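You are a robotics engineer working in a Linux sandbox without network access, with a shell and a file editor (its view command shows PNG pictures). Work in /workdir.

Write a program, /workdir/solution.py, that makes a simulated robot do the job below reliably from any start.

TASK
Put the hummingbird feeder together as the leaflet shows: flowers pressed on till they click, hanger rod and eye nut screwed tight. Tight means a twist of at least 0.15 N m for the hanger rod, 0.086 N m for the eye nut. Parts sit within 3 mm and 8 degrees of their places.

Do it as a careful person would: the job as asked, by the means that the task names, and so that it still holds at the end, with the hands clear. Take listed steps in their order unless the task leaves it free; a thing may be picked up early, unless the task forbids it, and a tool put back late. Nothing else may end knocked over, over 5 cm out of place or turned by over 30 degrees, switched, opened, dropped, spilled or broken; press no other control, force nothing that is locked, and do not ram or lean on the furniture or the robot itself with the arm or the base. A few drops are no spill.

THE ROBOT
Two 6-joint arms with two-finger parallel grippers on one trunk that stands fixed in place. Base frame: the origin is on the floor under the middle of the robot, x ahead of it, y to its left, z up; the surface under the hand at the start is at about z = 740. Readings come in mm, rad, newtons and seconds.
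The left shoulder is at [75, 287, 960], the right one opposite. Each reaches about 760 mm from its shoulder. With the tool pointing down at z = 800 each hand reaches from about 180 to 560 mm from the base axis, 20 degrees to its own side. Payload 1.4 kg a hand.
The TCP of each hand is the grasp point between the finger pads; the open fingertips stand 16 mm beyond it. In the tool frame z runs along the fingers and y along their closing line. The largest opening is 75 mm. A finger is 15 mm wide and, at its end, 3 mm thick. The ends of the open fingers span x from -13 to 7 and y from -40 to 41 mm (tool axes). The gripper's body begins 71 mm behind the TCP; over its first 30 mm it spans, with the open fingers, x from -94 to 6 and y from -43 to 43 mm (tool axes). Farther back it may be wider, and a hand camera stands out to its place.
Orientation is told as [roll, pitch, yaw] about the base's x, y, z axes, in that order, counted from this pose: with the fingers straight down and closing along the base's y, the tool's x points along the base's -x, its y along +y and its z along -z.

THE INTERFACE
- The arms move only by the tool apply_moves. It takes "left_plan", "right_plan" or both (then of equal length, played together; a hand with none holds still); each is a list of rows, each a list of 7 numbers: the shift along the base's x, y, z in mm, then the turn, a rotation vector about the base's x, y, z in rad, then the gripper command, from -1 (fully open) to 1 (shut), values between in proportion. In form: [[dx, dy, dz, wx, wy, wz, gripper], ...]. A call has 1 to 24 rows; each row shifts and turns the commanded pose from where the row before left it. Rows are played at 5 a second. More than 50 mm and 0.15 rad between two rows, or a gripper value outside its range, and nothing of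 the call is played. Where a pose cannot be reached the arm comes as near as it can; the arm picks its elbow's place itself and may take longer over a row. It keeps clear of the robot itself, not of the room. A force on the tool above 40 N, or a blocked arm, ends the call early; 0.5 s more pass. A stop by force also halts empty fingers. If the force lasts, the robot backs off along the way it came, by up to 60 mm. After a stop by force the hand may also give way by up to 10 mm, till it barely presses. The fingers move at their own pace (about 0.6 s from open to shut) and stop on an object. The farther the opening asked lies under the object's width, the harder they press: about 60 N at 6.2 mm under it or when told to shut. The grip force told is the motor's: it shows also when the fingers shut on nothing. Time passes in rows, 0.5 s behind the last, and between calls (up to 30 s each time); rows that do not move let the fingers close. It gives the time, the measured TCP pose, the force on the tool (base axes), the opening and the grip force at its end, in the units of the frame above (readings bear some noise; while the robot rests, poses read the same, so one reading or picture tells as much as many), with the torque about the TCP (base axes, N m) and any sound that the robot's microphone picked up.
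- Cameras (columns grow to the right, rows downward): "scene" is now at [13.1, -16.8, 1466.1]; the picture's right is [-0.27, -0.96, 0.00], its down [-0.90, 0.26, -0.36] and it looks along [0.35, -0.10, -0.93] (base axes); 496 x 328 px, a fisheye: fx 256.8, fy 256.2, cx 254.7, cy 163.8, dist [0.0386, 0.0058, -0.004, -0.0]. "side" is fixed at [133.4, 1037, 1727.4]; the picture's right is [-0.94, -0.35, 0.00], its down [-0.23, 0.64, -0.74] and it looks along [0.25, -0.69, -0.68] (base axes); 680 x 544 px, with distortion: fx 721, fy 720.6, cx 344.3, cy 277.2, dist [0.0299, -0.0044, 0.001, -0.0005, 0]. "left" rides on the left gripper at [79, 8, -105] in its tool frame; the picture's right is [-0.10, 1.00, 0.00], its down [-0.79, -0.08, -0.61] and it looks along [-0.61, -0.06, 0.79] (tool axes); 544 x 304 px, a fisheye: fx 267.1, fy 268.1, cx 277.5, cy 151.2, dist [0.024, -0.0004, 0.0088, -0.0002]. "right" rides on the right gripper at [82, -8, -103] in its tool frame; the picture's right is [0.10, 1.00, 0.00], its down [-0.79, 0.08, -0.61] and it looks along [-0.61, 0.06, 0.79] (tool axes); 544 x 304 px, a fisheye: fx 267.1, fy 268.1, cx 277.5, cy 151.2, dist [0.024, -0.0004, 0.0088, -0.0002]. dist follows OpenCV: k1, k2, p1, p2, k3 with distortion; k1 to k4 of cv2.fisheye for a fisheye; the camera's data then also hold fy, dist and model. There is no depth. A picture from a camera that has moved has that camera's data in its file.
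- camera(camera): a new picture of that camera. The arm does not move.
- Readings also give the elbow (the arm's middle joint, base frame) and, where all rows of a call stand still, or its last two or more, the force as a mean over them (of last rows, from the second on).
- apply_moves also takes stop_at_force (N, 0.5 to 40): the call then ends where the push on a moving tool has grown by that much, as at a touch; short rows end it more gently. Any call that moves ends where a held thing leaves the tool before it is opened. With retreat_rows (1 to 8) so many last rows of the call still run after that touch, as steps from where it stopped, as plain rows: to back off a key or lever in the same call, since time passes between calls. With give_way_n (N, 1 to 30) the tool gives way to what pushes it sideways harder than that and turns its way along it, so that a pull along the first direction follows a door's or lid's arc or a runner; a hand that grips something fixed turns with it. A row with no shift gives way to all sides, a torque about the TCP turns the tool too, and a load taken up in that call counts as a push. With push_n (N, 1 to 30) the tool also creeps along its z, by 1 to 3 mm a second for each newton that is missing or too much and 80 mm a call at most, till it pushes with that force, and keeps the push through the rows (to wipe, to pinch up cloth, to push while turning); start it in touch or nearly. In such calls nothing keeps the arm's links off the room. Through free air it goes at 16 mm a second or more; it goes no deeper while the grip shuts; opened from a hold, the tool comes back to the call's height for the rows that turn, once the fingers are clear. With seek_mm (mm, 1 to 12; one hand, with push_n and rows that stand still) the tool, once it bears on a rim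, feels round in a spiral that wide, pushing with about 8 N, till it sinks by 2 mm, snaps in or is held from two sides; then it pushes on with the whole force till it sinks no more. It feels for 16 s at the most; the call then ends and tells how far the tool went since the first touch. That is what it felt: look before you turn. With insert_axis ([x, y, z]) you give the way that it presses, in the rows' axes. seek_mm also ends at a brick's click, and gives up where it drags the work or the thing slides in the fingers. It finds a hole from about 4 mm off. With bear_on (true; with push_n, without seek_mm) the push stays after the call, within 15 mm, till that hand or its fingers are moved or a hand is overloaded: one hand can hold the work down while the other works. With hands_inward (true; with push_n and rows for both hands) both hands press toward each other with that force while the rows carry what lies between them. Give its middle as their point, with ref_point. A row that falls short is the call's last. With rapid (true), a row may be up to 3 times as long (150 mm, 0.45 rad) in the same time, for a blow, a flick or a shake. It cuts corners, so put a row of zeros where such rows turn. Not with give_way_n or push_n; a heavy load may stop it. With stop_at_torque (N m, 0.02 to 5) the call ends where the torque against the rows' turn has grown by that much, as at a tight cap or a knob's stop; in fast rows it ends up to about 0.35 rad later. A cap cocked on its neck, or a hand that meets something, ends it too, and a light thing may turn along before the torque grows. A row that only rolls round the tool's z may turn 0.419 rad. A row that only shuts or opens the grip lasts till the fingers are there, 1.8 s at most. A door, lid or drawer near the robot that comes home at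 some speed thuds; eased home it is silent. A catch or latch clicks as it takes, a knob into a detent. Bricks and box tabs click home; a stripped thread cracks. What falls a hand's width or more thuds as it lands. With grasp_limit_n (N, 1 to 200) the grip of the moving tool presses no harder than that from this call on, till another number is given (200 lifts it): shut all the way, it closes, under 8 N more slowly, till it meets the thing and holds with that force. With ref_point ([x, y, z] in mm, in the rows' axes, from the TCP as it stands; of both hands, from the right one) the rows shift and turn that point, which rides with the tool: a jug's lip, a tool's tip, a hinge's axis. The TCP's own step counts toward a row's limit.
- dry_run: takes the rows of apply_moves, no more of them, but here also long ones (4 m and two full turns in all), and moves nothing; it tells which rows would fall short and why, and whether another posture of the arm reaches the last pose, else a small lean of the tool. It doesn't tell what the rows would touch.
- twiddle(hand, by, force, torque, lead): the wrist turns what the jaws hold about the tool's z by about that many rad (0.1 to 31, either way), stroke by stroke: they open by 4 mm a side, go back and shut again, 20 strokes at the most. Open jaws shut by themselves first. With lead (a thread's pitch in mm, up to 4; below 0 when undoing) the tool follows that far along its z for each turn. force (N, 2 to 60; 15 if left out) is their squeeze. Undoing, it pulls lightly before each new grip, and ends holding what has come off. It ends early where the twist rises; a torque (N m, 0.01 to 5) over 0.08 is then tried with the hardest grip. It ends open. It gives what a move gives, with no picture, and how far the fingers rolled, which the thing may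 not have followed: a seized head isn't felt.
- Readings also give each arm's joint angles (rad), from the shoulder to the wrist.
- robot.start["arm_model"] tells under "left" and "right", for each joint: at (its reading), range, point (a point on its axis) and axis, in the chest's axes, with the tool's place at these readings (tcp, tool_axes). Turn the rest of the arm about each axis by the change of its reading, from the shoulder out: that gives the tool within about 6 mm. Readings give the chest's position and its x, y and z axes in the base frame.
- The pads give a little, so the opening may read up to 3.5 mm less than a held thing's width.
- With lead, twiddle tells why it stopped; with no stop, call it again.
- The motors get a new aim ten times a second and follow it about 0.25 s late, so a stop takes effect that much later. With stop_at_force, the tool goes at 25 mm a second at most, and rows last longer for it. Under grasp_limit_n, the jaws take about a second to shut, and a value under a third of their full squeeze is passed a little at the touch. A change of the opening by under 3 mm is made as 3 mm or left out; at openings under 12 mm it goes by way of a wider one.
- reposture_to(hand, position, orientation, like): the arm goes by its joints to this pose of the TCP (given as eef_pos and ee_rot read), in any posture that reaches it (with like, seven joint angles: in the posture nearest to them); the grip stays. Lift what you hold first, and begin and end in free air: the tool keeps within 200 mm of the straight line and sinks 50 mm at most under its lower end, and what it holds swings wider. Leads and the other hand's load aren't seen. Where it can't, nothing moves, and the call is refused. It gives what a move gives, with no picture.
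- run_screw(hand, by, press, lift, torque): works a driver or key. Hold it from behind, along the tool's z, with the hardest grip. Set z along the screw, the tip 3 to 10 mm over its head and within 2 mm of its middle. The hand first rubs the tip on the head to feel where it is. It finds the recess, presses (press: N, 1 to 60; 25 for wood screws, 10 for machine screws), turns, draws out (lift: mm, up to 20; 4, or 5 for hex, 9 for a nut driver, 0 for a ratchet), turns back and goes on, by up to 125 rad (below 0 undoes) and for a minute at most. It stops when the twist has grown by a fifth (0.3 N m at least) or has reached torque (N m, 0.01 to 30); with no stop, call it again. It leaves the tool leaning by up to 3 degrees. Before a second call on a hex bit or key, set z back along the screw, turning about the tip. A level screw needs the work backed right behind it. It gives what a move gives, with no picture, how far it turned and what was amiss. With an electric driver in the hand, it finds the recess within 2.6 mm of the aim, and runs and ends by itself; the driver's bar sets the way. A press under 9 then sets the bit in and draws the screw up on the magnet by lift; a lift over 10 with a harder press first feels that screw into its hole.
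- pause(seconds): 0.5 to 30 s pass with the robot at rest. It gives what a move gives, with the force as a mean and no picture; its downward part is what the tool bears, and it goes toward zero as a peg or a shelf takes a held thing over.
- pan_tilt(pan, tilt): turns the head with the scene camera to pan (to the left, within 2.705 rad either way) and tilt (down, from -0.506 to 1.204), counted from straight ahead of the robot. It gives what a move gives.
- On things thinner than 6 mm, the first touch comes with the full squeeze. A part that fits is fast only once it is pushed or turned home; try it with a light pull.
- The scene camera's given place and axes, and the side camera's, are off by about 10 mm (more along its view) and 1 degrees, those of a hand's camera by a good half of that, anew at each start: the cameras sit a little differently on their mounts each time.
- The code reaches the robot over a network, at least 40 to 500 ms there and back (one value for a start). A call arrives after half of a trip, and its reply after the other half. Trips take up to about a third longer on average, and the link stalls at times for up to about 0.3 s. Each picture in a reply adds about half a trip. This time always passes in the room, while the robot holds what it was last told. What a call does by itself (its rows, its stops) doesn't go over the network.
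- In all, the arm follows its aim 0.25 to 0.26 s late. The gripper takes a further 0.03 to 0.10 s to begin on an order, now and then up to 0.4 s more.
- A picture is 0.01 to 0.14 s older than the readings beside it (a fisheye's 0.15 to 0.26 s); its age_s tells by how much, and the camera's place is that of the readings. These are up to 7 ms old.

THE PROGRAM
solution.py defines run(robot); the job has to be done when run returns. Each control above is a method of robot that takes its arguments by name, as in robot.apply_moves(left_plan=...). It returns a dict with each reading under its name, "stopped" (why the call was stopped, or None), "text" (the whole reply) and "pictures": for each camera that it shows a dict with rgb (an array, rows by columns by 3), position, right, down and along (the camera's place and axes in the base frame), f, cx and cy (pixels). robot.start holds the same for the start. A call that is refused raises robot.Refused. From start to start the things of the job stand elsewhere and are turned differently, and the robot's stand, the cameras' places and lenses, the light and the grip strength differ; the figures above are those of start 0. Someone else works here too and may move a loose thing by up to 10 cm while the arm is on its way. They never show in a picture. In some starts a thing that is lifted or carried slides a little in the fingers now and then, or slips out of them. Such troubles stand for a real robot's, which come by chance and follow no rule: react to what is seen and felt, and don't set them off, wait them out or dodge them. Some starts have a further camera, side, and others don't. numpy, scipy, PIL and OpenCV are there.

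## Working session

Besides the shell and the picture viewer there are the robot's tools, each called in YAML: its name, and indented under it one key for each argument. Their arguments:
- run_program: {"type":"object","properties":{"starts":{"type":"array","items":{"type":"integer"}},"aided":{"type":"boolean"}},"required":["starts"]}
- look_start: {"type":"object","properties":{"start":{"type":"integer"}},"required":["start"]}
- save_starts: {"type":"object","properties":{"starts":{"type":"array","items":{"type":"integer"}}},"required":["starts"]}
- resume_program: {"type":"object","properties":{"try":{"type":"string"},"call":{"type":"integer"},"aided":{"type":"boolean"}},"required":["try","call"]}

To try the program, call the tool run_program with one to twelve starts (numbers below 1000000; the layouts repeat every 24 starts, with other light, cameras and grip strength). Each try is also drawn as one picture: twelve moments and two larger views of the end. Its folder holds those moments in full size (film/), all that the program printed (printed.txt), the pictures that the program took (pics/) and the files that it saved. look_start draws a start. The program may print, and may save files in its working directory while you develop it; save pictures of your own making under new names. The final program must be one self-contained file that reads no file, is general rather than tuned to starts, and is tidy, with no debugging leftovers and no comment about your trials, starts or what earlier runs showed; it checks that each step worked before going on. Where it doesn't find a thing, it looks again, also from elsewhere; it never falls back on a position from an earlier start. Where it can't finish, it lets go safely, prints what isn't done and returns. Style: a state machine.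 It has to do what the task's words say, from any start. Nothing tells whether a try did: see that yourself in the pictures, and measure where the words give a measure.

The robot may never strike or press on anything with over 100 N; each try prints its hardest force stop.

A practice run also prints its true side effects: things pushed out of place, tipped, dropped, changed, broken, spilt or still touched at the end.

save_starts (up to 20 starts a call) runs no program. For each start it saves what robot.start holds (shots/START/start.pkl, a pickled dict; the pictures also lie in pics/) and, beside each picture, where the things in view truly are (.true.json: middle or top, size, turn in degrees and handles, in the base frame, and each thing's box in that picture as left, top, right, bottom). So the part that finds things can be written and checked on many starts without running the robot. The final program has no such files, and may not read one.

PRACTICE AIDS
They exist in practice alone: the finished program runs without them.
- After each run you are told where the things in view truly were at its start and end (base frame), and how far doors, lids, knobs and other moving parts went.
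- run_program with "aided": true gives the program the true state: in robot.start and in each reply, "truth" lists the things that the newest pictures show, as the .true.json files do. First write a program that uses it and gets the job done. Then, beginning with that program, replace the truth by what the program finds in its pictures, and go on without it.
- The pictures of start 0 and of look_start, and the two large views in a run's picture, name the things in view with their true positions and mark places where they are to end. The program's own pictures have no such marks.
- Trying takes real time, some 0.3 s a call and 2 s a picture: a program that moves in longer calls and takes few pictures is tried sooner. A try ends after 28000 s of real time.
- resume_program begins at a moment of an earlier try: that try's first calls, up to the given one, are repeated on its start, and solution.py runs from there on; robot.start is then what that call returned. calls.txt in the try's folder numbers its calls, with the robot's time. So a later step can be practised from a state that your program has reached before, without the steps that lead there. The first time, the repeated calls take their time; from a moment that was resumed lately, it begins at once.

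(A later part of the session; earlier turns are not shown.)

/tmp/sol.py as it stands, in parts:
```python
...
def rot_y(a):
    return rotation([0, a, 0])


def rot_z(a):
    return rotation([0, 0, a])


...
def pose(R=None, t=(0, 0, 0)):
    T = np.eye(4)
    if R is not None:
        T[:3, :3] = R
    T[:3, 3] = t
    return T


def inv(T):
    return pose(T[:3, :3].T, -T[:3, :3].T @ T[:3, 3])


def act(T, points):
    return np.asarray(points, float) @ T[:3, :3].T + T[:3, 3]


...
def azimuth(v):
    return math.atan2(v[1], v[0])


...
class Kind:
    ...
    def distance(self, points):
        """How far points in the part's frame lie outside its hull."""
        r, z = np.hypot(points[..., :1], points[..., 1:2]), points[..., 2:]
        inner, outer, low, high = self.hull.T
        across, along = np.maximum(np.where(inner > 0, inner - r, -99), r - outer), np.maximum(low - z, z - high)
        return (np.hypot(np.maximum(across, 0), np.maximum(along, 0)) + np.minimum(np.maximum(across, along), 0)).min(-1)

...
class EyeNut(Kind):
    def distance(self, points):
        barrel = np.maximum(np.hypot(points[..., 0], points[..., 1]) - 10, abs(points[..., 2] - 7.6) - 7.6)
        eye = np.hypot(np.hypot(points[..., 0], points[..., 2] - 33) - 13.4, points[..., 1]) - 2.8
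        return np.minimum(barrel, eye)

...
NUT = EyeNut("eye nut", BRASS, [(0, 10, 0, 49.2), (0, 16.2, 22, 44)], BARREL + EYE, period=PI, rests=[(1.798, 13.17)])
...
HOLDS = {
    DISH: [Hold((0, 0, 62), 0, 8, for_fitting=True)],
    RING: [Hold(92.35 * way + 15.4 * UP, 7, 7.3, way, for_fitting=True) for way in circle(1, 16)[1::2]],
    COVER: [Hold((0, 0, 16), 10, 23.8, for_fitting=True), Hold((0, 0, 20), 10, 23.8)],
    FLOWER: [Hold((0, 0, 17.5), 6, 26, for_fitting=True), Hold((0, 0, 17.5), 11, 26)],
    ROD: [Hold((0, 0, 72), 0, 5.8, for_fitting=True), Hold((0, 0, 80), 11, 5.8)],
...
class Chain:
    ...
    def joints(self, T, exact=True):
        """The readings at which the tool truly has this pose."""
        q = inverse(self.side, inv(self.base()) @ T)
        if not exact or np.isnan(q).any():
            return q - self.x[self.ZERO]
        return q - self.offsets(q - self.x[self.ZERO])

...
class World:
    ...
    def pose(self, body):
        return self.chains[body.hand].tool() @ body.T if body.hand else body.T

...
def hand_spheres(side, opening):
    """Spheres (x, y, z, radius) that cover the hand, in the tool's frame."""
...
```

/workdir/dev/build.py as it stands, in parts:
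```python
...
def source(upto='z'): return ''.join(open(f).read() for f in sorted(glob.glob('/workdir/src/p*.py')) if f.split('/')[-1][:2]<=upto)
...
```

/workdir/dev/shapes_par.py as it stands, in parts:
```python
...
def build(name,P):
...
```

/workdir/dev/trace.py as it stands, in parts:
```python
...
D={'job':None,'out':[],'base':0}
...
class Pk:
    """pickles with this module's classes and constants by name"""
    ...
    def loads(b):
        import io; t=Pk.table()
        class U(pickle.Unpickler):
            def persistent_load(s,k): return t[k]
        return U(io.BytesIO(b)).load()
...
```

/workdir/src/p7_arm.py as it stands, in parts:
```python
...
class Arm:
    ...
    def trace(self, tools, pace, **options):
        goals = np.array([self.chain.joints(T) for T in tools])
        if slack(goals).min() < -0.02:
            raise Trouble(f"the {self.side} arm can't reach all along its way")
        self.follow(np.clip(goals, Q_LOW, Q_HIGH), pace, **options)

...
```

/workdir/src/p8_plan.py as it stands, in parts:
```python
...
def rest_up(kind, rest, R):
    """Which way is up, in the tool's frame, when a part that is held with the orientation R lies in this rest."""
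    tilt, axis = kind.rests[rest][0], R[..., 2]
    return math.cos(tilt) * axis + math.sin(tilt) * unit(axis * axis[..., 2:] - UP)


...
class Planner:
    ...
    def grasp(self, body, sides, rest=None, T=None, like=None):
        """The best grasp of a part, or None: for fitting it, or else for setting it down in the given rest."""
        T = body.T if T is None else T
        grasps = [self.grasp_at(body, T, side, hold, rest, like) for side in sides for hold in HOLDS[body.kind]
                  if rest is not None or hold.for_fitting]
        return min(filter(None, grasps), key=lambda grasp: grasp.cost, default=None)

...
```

```bash
cd /workdir; for s in 1 2 5 7 8; do d=runs/018_start$s; ls $d/ck | sed 's/.pkl//' | awk '$1>900' | while read n; do rm $d/ck/$n.pkl; done; ls $d/pics | awk -F_ '$1+0>1100' | while read n; do rm $d/pics/$n; done; done; du -sh runs
cat > dev/ck.py <<'E'
import sys,pickle; sys.path.insert(0,'/workdir/dev'); import build
open('/tmp/sol.py','w').write(build.source()+open('/workdir/dev/trace.py').read()); sys.path.insert(0,'/tmp'); import sol as S
import numpy as np
class Fake:
    log=[0]; Refused=RuntimeError
def load(run,n):
    name,b=pickle.load(open(f'/workdir/runs/{run}/ck/{n}.pkl','rb')); j=S.Pk.loads(b); S.D['job']=j; j.rig.robot=Fake(); return j
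E
cat > /tmp/a.py <<'E'
import sys; sys.path.insert(0,'/workdir/dev'); from ck import *
j=load('018_start8',607); nut=j.world.bodies[-1]; np.set_printoptions(precision=2)
print(nut.T, nut.rest)
print(j.planner.grasp(nut,S.SIDES,0))
T=nut.T; hold=S.HOLDS[S.NUT][1]; side='right'
way=T[:3,:3]@hold.closing
sp=S.hand_spheres(side,46); tight=S.hand_spheres(side,35.4); tip=sp[:,2]>0
for cl in (0,np.pi):
  for tilt in (-0.9,-.8,-.7,0.7,0.8,0.85,0.9,0.95,1.0):
    R=S.rot_z(S.azimuth(way)+cl-np.pi/2)@S.rot_y(-tilt)@S.DOWN
    tool=S.pose(R,S.act(T,hold.point)-R@hold.in_tool)
    q=j.planner.joints(side,tool); h=S.act(tool,sp[:,:3])[:,2]-sp[:,3]-740
    held=S.inv(tool)@T; up=S.rest_up(S.NUT,0,held[:3,:3]); h2=(sp[:,:3]-held[:3,3])@up-sp[:,3]
    own=min((S.NUT.distance(S.act(S.inv(held),s[:,:3]))-s[:,3]).min() for s in (sp,tight))
    print(cl>0,tilt,q,'tip %.1f body %.1f | place tip %.1f body %.1f own %.1f'%(h[tip].min(),h[~tip].min(),h2[tip].min(),h2[~tip].min(),own))
E
python /tmp/a.py; grep -h -B3 "not closed" runs/018_start{8,2}/trace.txt | head -20 | cut -c1-140; grep -B12 -m1 "can't reach there" runs/018_start4/trace.txt | cut -c1-150
```

```text
1.6G	runs
[[   0.36   -0.21   -0.91  531.98]
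 [  -0.93   -0.05   -0.35 -111.17]
 [   0.03    0.98   -0.22  753.42]
 [   0.      0.      0.      1.  ]] 1
None
False -0.9 [ 0.39  0.93  2.37 -1.04  1.6  -3.17] tip -1.2 body -19.3 | place tip 26.0 body 37.6 own 1.6
False -0.8 [ 0.39  0.84  2.35 -0.83  1.6  -3.17] tip -0.1 body -6.7 | place tip 26.0 body 21.0 own 1.6
False -0.7 [ 0.39  0.77  2.3  -0.61  1.59 -3.17] tip 0.1 body 4.4 | place tip 26.0 body 4.3 own 1.6
False 0.7 [ 0.38   nan   nan   nan  1.57 -3.18] tip -0.3 body 16.8 | place tip 19.6 body -154.5 own 1.6
False 0.8 [ 0.38   nan   nan   nan  1.57 -3.18] tip -0.5 body 15.1 | place tip 19.5 body -155.9 own 1.6
False 0.85 [ 0.38   nan   nan   nan  1.57 -3.18] tip -0.6 body 14.2 | place tip 19.4 body -155.9 own 1.6
False 0.9 [ 0.38   nan   nan   nan  1.57 -3.18] tip -0.6 body 9.5 | place tip 19.4 body -157.2 own 1.6
False 0.95 [ 0.38   nan   nan   nan  1.57 -3.19] tip -0.7 body 1.2 | place tip 19.4 body -163.0 own 1.6
False 1.0 [ 0.38   nan   nan   nan  1.57 -3.19] tip -0.7 body -7.1 | place tip 19.5 body -168.4 own 1.6
True -0.9 [ 0.38   nan   nan   nan  1.57 -0.04] tip -1.2 body -19.3 | place tip 13.8 body -196.5 own 1.6
True -0.8 [ 0.38   nan   nan   nan  1.57 -0.04] tip -0.1 body -6.7 | place tip 12.7 body -191.7 own 1.6
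True -0.7 [ 0.38   nan   nan   nan  1.57 -0.04] tip 0.1 body 4.4 | place tip 11.8 body -185.1 own 1.6
True 0.7 [ 0.38  0.7   2.   -0.23  1.59 -0.03] tip -0.3 body 16.8 | place tip 21.5 body -16.2 own 1.6
True 0.8 [ 0.39  0.69  2.1  -0.43  1.59 -0.03] tip -0.5 body 15.1 | place tip 23.5 body -4.1 own 1.6
True 0.85 [ 0.39  0.69  2.15 -0.53  1.59 -0.03] tip -0.6 body 14.2 | place tip 24.5 body 2.0 own 1.6
True 0.9 [ 0.39  0.7   2.19 -0.64  1.6  -0.03] tip -0.6 body 9.5 | place tip 25.6 body 8.3 own 1.6
True 0.95 [ 0.39  0.72  2.23 -0.74  1.6  -0.03] tip -0.7 body 1.2 | place tip 26.6 body 14.6 own 1.6
True 1.0 [ 0.39  0.74  2.27 -0.85  1.6  -0.03] tip -0.7 body -7.1 | place tip 26.6 body 20.9 own 1.6
1499   look right 0.0s nut:0.73/206/0.7 +2   
1503   settled [-3.7 -1.  -4.4 -6.2 15.   7. ] 
1504   fingers 0.0 7.1 40.7 
1504 TROUBLE Trouble('the fingers have not closed on the eye nut')
--
2051   look right 0.0s nut:0.73/205/0.6 +1   
2055   settled [ -4.2  -2.2  -4.3  -1.8  12.1 -14.6] 
2056   fingers 0.0 7.1 39.1 
2056 TROUBLE Trouble('the fingers have not closed on the eye nut')
--
2932   look right 0.0s nut:0.72/206/0.5 +2   
2936   settled [ -5.   -2.5  -4.   -3.9  15.5 -12.3] 
2937   fingers 0.0 7.1 39.3 
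2937 TROUBLE Trouble('the fingers have not closed on the eye nut')
--
4049   look right 0.0s nut:0.73/204/1.2 +2   
4053   settled [ -6.9  -3.2  -6.1  -3.   26.6 -14.7] 
4054   fingers 0.0 0.0 23.0 
4054 TROUBLE Trouble('the fingers have not closed on the eye nut')
--
 296   look right 0.2s cove:0.86/37/1.3 flow5:0.74/57/0.5 +6  inhand [ 0.3 -0.  24.4] [  -7.5    8.3 -999.9] rel 1.11 0.68 h 20.53 tilt -6 0
 298   settled [ -0.5  -0.2  -1.3  -1.9   1.1 -33.7] rel 1.42 1.50 h 19.75 tilt -1 -2
 299   dip rel -0.34 -1.19 h 9.63 tilt 11 15 [-1.1, -0.9, 1.2]
 300   glide [-0.1 -1.  -0.8] rel -0.23 -0.19 h 8.33 tilt 1 -0 [3.0, 4.1, 2.4]
 300 PRESS flow5 t=485
 301   push 10 rel -1.45 -1.14 h 7.12 tilt 4 1 [2.0, 2.7, 9.1]
 302    !! ['heard: snap'] None
 302   push 16 rel -2.06 -1.58 h 5.80 tilt 5 3 [-0.6, 0.3, 13.5]
 303 LEAVE flow5 t=490
 304   fingers 40.0 39.8 0.0 rel -0.64 -0.68 h 7.04 tilt -2 -0
 306   look right 0.2s cove:0.85/46/1.1 flow5:0.76/67/0.9 +6   rel -0.05 -0.32 h 7.53 tilt -1 0
 306 PICK rod t=494 left rest None hold [ 0.   0.  50.7] lean 0.00 cant 0.00 cost 0.4
 308 TROUBLE Trouble("the left arm can't reach there")
```

```bash
cd /workdir; for s in 7 5 1; do grep -m1 -B8 "not closed" runs/018_start$s/trace.txt | cut -c1-140; done; grep -m1 -B8 "not closed" runs/018_start8/trace.txt | cut -c1-140
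cat > /tmp/a.py <<'E'
import sys; sys.path.insert(0,'/workdir/dev'); from ck import *
L=pickle.load(open('/workdir/runs/018_start8/log.pkl','rb'))
for i in range(1492,1506):
    n,k,r=L[i]; print(i,n,len(k.get('right_plan',[])),r['right_joint angles'],r['right_force'],r['right_eef_pos'],np.sum(k.get('right_plan',[[0]*7]),0)[:3])
E
python /tmp/a.py
```

```text
 688   look left 1.0s nut:0.23/124/1.7 +2   
 688 PICK nut t=1214 left rest 1 hold [ 0.  0. 33.] lean 0.05 cant 0.00 cost 0.4
 690   look left 0.1s nut:0.59/169/1.1 +2   
 693   look left 0.1s nut:0.66/199/0.8 +2   
 694   glide [ 4.3 -1.3  3.3]  [-6.7, 2.2, 2.3]
 695   look left 0.0s nut:0.71/204/1.0 +1   
 699   settled [-4.9  1.4 -5.2  6.6 16.1  4.9] 
 700   fingers 0.0 0.0 20.7 
 700 TROUBLE Trouble('the fingers have not closed on the eye nut')
 751   look left 1.3s nut:0.15/181/0.6 +1   
 751 PICK nut t=1416 left rest 1 hold [ 0.  0. 33.] lean 0.00 cant 0.00 cost 0.4
 754   look left 0.0s nut:0.79/192/0.8 +1   
 757   look left 0.1s nut:0.76/203/0.4 +1   
 758   glide [-0.1 -0.7 -0.1]  [-0.4, -0.2, 1.2]
 759   look left 0.1s nut:0.78/204/1.1 +1   
 763   settled [-2.4 -0.7 -3.   0.5 10.2 -8.9] 
 764   fingers 0.0 6.4 46.9 
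 764 TROUBLE Trouble('the fingers have not closed on the eye nut')
1392   look left 0.5s nut:0.26/125/1.1 +1   
1392 PICK nut t=2670 left rest 1 hold [ 0.  0. 33.] lean 0.00 cant 0.00 cost 0.4
1395   look left 0.0s nut:0.62/185/1.5 +1   
1398   look left 0.0s nut:0.72/204/0.8 +1   
1399   glide [0.9 0.4 0.3]  [-1.6, -0.6, 1.6]
1400   look left 0.0s nut:0.75/203/0.8 +1   
1404   settled [-2.9  0.5 -3.2  0.6  8.1 11.3] 
1405   fingers 0.0 4.6 50.3 
1405 TROUBLE Trouble('the fingers have not closed on the eye nut')
1492   look right 0.6s nut:0.14/164/0.5 +2   
1492 PICK nut t=2429 right rest 1 hold [ 0.  0. 33.] lean 0.05 cant 0.00 cost 0.4
1494   look right 0.1s nut:0.69/176/0.9 +3   
1497   look right 0.0s nut:0.72/203/1.0 +2   
1498   glide [-0.3  0.2 -0.7]  [-0.2, -0.7, 2.0]
1499   look right 0.0s nut:0.73/206/0.7 +2   
1503   settled [-3.7 -1.  -4.4 -6.2 15.   7. ] 
1504   fingers 0.0 7.1 40.7 
1504 TROUBLE Trouble('the fingers have not closed on the eye nut')Traceback (most recent call last):
  File "/tmp/a.py", line 4, in <module>
    n,k,r=L[i]; print(i,n,len(k.get('right_plan',[])),r['right_joint angles'],r['right_force'],r['right_eef_pos'],np.sum(k.get('right_plan',[[0]*7]),0)[:3])
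                                                      ~^^^^^^^^^^^^^^^^^^^^^^
KeyError: 'right_joint angles'
```

```bash
cd /workdir; awk '/PICK rod/{f=1} /PICK nut/{exit} f' runs/018_start5/trace.txt | grep -v "fingers\|settled\|REGRIP" | cut -c1-165
```

```text
 279 PICK rod t=497 left rest 0 hold [ 0.   0.  50.7] lean 0.60 cant 0.00 cost 1.2
 285   look left 0.7s rod:0.69/169/5.6 +1   
 288   look left 0.9s rod:0.79/275/2.8 +2   
 289   glide [ 0.2 -1.3  0.9]  [-3.9, -0.1, 0.5]
 290   look left 0.0s rod:0.66/274/1.2 +2   
 296   glide [ 6.3  0.9 18.6]  [-0.5, -0.3, -2.4]
 297   look left 0.0s rod:0.70/287/0.8 +2  inhand [35.   0.7 37.2] [-679.5  -14.5 -733.5] 
 297 SET_DOWN rod t=536
 297   berth [490 300] [ 6.8 -0.1 -7.3]
 300   look left 0.0s rod:0.81/290/1.4 +2  inhand [32.4  0.5 40.2] [-675.2  -14.2 -737.5] 
 302   glide [-0.5  0.5 -2.2]  [-2.3, -0.6, 3.9]
 305   look left 0.0s rod:0.84/161/0.6 +2   
 305 PICK rod t=554 left rest None hold [ 0.   0.  50.7] lean 0.00 cant 0.00 cost 0.0
 307   look left 0.0s rod:0.80/142/2.4 +1   
 310   look left 0.0s rod:0.70/250/1.5 +2   
 311   glide [-1.7  0.2  1.2]  [0.6, -0.2, 1.8]
 312   look left 0.0s rod:0.74/267/0.8 +2   
 315   glide [ 2.5 -0.1  8.5]  [0.5, -0.9, -2.8]
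 316   look left 0.0s rod:0.74/200/0.5 +2  inhand [-1.5 -0.2 51.8] [  11.7    2.2 -999.9] 
 316 FIT rod t=573
 319   look left 0.1s rod:0.57/192/1.4 cove:0.88/34/2.4 +3  inhand [-2.   0.1 54.8] [ -11.    -3.4 -999.9] rel 4.42 2.30 h 83.75 tilt 6 12
 322   look left 0.1s rod:0.59/203/0.4 cove:0.91/44/1.7 +3  inhand [-2.  -0.1 54.8] [ -10.7   -1.7 -999.9] rel -0.20 0.81 h 75.77 tilt -1 -3
 325   dip rel -2.51 2.90 h 64.51 tilt 28 -23 [-1.6, 2.2, -1.6]
 326   glide [ 0.5 -0.1  1.2] rel -3.26 3.26 h 64.30 tilt 4 -5 [3.2, -3.2, 0.6]
 332   twists 0.06(9) 0.07(10) 0.05(8) 0.04(7) turned 3.6 rel -0.06 -0.02 h 65.03 tilt -0 -0
 336   look left 0.1s rod:0.61/243/2.0 cove:0.87/38/0.8 +3   rel -0.00 -0.08 h 66.57 tilt 0 -1
 344   twists 0.05(10) 0.07(10) 0.09(10) 0.10(9) turned 7.2 rel -0.03 -0.01 h 65.59 tilt -0 -0
 347   look left 0.1s rod:0.59/241/1.6 cove:0.94/34/0.6 +3   rel -0.04 -0.08 h 66.33 tilt 0 -1
 354   twists 0.07(10) 0.05(12) 0.06(10) 0.06(9) turned 10.8 rel -0.02 -0.03 h 64.94 tilt -0 -1
 358   look left 0.1s rod:0.56/239/1.2 cove:0.93/33/0.5 +3   rel -0.02 -0.07 h 65.70 tilt -0 -1
 365   twists 0.04(9) 0.10(9) 0.07(10) 0.07(9) turned 14.4 rel -0.02 -0.04 h 64.33 tilt -0 -1
 368   look left 0.1s rod:0.65/236/1.5 cove:0.94/33/0.6 +3   rel -0.01 -0.09 h 65.04 tilt 0 -2
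 376   twists 0.04(10) 0.07(8) 0.08(11) 0.07(9) turned 18.0 rel -0.01 -0.05 h 63.62 tilt -0 -1
 380   look left 0.1s rod:0.62/235/1.0 cove:0.93/36/0.6 +3   rel 0.03 -0.12 h 64.16 tilt -0 -1
 387   twists 0.03(10) 0.07(10) 0.06(11) 0.09(10) turned 21.6 rel -0.02 -0.06 h 62.74 tilt -0 -1
 390   look left 0.1s rod:0.62/235/1.4 cove:0.86/35/0.6 +3   rel 0.01 -0.12 h 63.66 tilt -0 -2
 399   twists 0.09(10) 0.06(11) 0.09(10) 0.10(8) turned 25.2 rel -0.02 -0.07 h 61.91 tilt -0 -1
 403   look left 0.1s rod:0.60/234/1.1 cove:0.88/36/0.5 +3   rel 0.03 -0.15 h 62.71 tilt -0 -2
 410   twists 0.04(10) 0.04(10) 0.07(10) 0.07(11) turned 28.8 rel -0.02 -0.08 h 61.28 tilt -0 -1
 413   look left 0.1s rod:0.57/235/1.1 cove:0.88/36/0.4 +3   rel 0.01 -0.13 h 62.17 tilt -0 -2
 421   twists 0.04(11) 0.06(9) 0.09(10) 0.05(10) turned 32.4 rel -0.02 -0.08 h 60.71 tilt -0 -1
 425   look left 0.1s rod:0.59/237/0.7 cove:0.90/35/0.5 +3   rel 0.05 -0.15 h 61.20 tilt -1 -2
 433   twists 0.02(8) 0.05(11) 0.10(9) 0.07(10) turned 36.0 rel -0.02 -0.08 h 59.78 tilt -0 -2
 436   look left 0.1s rod:0.57/236/1.2 cove:0.92/34/0.5 +3   rel -0.12 -0.05 h 60.66 tilt -0 -2
 444   twists 0.06(10) 0.08(9) 0.26(11) 0.16(11) 0.27(12) turned 39.6 rel -0.01 -0.03 h 58.82 tilt -0 -2
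 448   look left 0.1s rod:0.06/228/1.2 cove:0.80/40/1.0 +3   rel -0.32 -0.19 h 59.94 tilt 0 -2
 460   twists 0.26(11) 0.23(12) 0.12(15) 0.25(12) 0.24(14) 0.19(14) 0.31(18) 0.34(18) turned 42.3 rel -2.16 5.55 h 50.97 tilt 6 -15
 460 LEAVE rod t=938
 463   look left 0.1s rod:0.63/118/2.9 cove:0.83/32/1.3 +3   rel -1.10 -1.59 h 53.65 tilt -0 -17
 463 PICK guar t=944 left rest None hold [ 0.  0. 27.] lean 0.00 cant 0.00 cost 0.0
 466   look left 0.0s guar:0.93/54/1.7 +1   
 469   look left 0.0s guar:0.93/54/1.5 +1   
 470   glide [ 0.1 -0.4 -0.1]  [-0.3, -0.8, 1.9]
 471   look left 0.0s guar:0.90/53/1.2 +1   
 474   glide [0.9 0.1 4.3]  [0.5, 0.7, -2.3]
 475   look left 0.0s guar:0.93/55/0.2 +1  inhand [ 0.3 -0.1 37. ] [    4.8     5.  -1000. ] 
 475 FIT guar t=964
 477   look left 0.1s guar:0.91/54/0.3 rod:0.78/31/2.2 +3  inhand [ 0.4 -0.1 36.9] [    2.5     5.  -1000. ] 
 480   look left 0.1s guar:0.82/53/0.1 +1  inhand [ 0.4 -0.1 36.9] [    2.7     4.4 -1000. ] rel -0.55 -1.06 h 97.57 tilt 1 4
 483   dip rel -0.45 0.42 h 89.54 tilt 17 -9 [-1.7, 2.7, 4.6]
 484   look left 0.1s guar:0.80/51/0.3 +1  inhand [ 0.4 -0.1 36.9] [    3.5     3.9 -1000. ] rel -0.44 0.41 h 89.55 tilt 16 -9
 485   glide [ 1.6 -1.1  2.5] rel -1.94 1.27 h 92.50 tilt 10 -6 [3.0, -3.0, -0.4]
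 486   look left 0.1s guar:0.81/53/0.2 +1  inhand [ 0.4 -0.1 36.9] [    3.9     3.5 -1000. ] rel -1.93 1.27 h 92.50 tilt 10 -6
 495   dip rel 1.48 -1.08 h 89.05 tilt -0 -6 [-2.4, 2.5, 3.7]
 496   look left 0.0s guar:0.85/53/0.1 +1  inhand [ 0.4 -0.1 36.9] [    3.6     3.1 -1000. ] rel 1.48 -1.06 h 89.06 tilt -1 -7
 497   glide [-0.5 -0.3  1.6] rel 0.53 0.48 h 93.36 tilt -1 -5 [0.8, -1.0, -1.6]
 498   look left 0.1s guar:0.87/54/0.3 +1  inhand [ 0.4 -0.  36.9] [    3.3     2.9 -1000. ] rel 0.54 0.50 h 93.39 tilt -1 -6
 507   dip rel 0.46 -1.22 h 89.02 tilt 3 -11 [-1.1, 1.7, 3.7]
 508   look left 0.1s guar:0.81/52/0.1 +1  inhand [ 0.4 -0.  36.9] [    3.      2.8 -1000. ] rel 0.46 -1.22 h 89.01 tilt 3 -11
 509   glide [ 0.2 -0.7  1.2] rel -0.26 0.98 h 93.80 tilt 3 -9 [2.2, -2.7, -1.0]
 510   look left 0.1s guar:0.84/53/0.2 +1  inhand [ 0.4 -0.  36.9] [    2.8     2.7 -1000. ] rel -0.25 0.99 h 93.81 tilt 3 -9
 513   dip rel 0.34 0.68 h 89.33 tilt 7 -15 [-2.6, 1.8, 3.6]
 514   look left 0.1s guar:0.81/54/0.1 +1  inhand [ 0.4 -0.  36.9] [    2.9     2.6 -1000. ] rel 0.34 0.69 h 89.33 tilt 7 -15
 515   glide [-0.1 -0.7  2.1] rel 0.04 1.02 h 92.90 tilt 1 -8 [2.1, -4.0, -0.2]
 516   look left 0.1s guar:0.82/54/0.1 +1  inhand [ 0.4 -0.  36.9] [    2.8     2.5 -1000. ] rel 0.05 1.02 h 92.90 tilt 1 -8
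 519   dip rel -1.28 -0.69 h 89.37 tilt 5 -14 [-0.9, 1.5, 2.9]
 520   look left 0.1s guar:0.82/51/0.1 +1  inhand [ 0.4 -0.  36.9] [    2.8     2.5 -1000. ] rel -1.28 -0.69 h 89.37 tilt 5 -14
 521   glide [-0.2 -0.6  1.8] rel 0.17 0.84 h 93.23 tilt 1 -7 [0.0, -0.3, -1.8]
 522   look left 0.1s guar:0.81/54/0.1 +1  inhand [ 0.4 -0.  36.9] [    2.7     2.4 -1000. ] rel 0.17 0.84 h 93.23 tilt 1 -8
 525   dip rel 0.73 1.15 h 89.54 tilt 6 -13 [-2.7, 1.6, 3.1]
 526   look left 0.1s guar:0.82/54/0.2 +1  inhand [ 0.4 -0.  36.9] [    2.5     2.3 -1000. ] rel 0.73 1.16 h 89.55 tilt 6 -13
 527   glide [ 0.6 -1.7  3.3] rel -0.90 2.23 h 91.75 tilt 9 -15 [-0.6, 0.5, -2.5]
 528   look left 0.1s guar:0.85/53/0.2 +1  inhand [ 0.4  0.  36.9] [    2.4     2.3 -1000. ] rel -0.90 2.23 h 91.75 tilt 9 -15
 537   dip rel -2.32 4.46 h 83.05 tilt 22 -44 [-3.1, 2.4, -0.2]
 538   glide [-0.9  0.2 -1.5] rel -1.17 4.51 h 36.32 tilt -6 -6 [2.3, -2.5, 7.5]
 538 LEAVE guar t=1058
 541   look left 0.1s guar:0.83/55/1.1 rod:0.60/60/1.4 +3   rel -2.03 3.74 h 36.85 tilt -4 -1
 541 PICK moat t=1063 right rest 0 hold [ 0.  0. 20.] lean 0.40 cant 0.00 cost 0.5
 546   look right 0.0s moat:0.58/113/1.0 +1   
 549   look right 0.2s moat:0.30/113/0.7 +1   
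 550   glide [-2.2 -0.6 -3.6]  [-6.6, 1.0, 0.9]
 551   look right 0.1s moat:0.35/112/3.3X +0 lost moat  
 555   glide [ 1.5 -0.2  9.5]  [-0.1, -0.1, -1.8]
 556   look right 0.1s moat:0.21/80/4.3X +0 lost moat inhand [ 8.6  0.1 21.6] [-397.9   -5.3 -917.4] 
 556 TROUBLE Trouble('the ant moat is not to be seen where it should be')
 556 RECOVER moat t=1090
 558   glide [ 1.1 -0.3  5.8]  [5.5, -0.7, -2.5]
 558 SET_DOWN moat t=1094
 558   berth [ 490 -360] [ 3.9 -0.7 -9.2]
 560   look right 0.1s moat:0.22/93/2.8X +0 lost moat inhand [ 8.6  0.1 21.6] [-397.9   -5.3 -917.4] 
 562   glide [-0.2  0.2 -1.5]  [-0.3, 2.0, 2.0]
 565   look right 0.0s moat:0.64/112/0.4 +1   
 565 PICK moat t=1107 right rest None hold [ 0.  0. 20.] lean 0.00 cant 0.00 cost 0.0
 567   look right 0.0s moat:0.88/113/0.9 +1   
 570   look right 0.0s moat:0.89/113/0.5 +1   
 571   glide [ 1.2 -0.   0.4]  [0.2, -0.3, 1.2]
 572   look right 0.0s moat:0.85/114/0.7 +1   
 575   glide [ 0.2 -0.2  3.5]  [0.7, -0.7, -2.8]
 576   look right 0.0s moat:0.79/69/0.3 +1  inhand [ 1.9 -0.1 23.1] [   -5.1     7.  -1000. ] 
 576 FIT moat t=1124
 579   look right 0.1s guar:0.87/38/3.2 rod:0.69/13/0.2 moat:0.56/67/0.5 +4  inhand [ 1.7 -0.1 23.2] [   -2.3     8.8 -1000. ] rel 2.51 0.20 h 119.85 tilt -4 3
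 582   look right 0.1s guar:0.88/44/2.0 moat:0.58/68/0.4 +3  inhand [ 1.6 -0.1 23.3] [   -1.      9.5 -1000. ] rel 0.30 -2.34 h 109.88 tilt -3 5
 585   dip rel -0.02 1.19 h 102.64 tilt 19 8 [-2.4, -1.0, 1.2]
 586   glide [-0.2 -0.7 -0.9] rel 0.03 1.83 h 69.69 tilt 6 3 [2.3, 2.9, 8.3]
 586 LEAVE moat t=1148
 589   look right 0.1s guar:0.92/55/0.7 rod:0.65/24/2.1 moat:0.68/118/1.6 +4   rel -0.49 0.40 h 70.67 tilt 2 3
```

```bash
cd /workdir; wc -l src/*.py dev/*.py | tail -60
```

```text
   199 src/p1_geometry.py
   348 src/p2_vision.py
   125 src/p3_parts.py
   181 src/p4_world.py
   238 src/p5_sight.py
   153 src/p6_room.py
   204 src/p7_arm.py
   225 src/p8_plan.py
   494 src/p9_job.py
    24 dev/armerr.py
    34 dev/armerr2.py
    18 dev/base0.py
     6 dev/build.py
    81 dev/bundle.py
    49 dev/camfit.py
     7 dev/ck.py
    17 dev/devlog.py
     3 dev/ed.py
    63 dev/fingerfit.py
    40 dev/head.py
    47 dev/kin.py
    20 dev/kp.py
     7 dev/lay.py
    11 dev/logger.py
    17 dev/mont.py
    17 dev/press.py
     9 dev/replay.py
    27 dev/shapes_par.py
    20 dev/slip.py
    14 dev/t_brass.py
    11 dev/t_leaf.py
    11 dev/t_red.py
    12 dev/t_rod.py
    14 dev/t_room.py
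    41 dev/t_survey.py
   106 dev/trace.py
    23 dev/vis0.py
   116 dev/vis1.py
    25 dev/x_common.py
    12 dev/x_probe.py
    27 dev/x_screw1.py
    27 dev/x_settle.py
  3123 total
```

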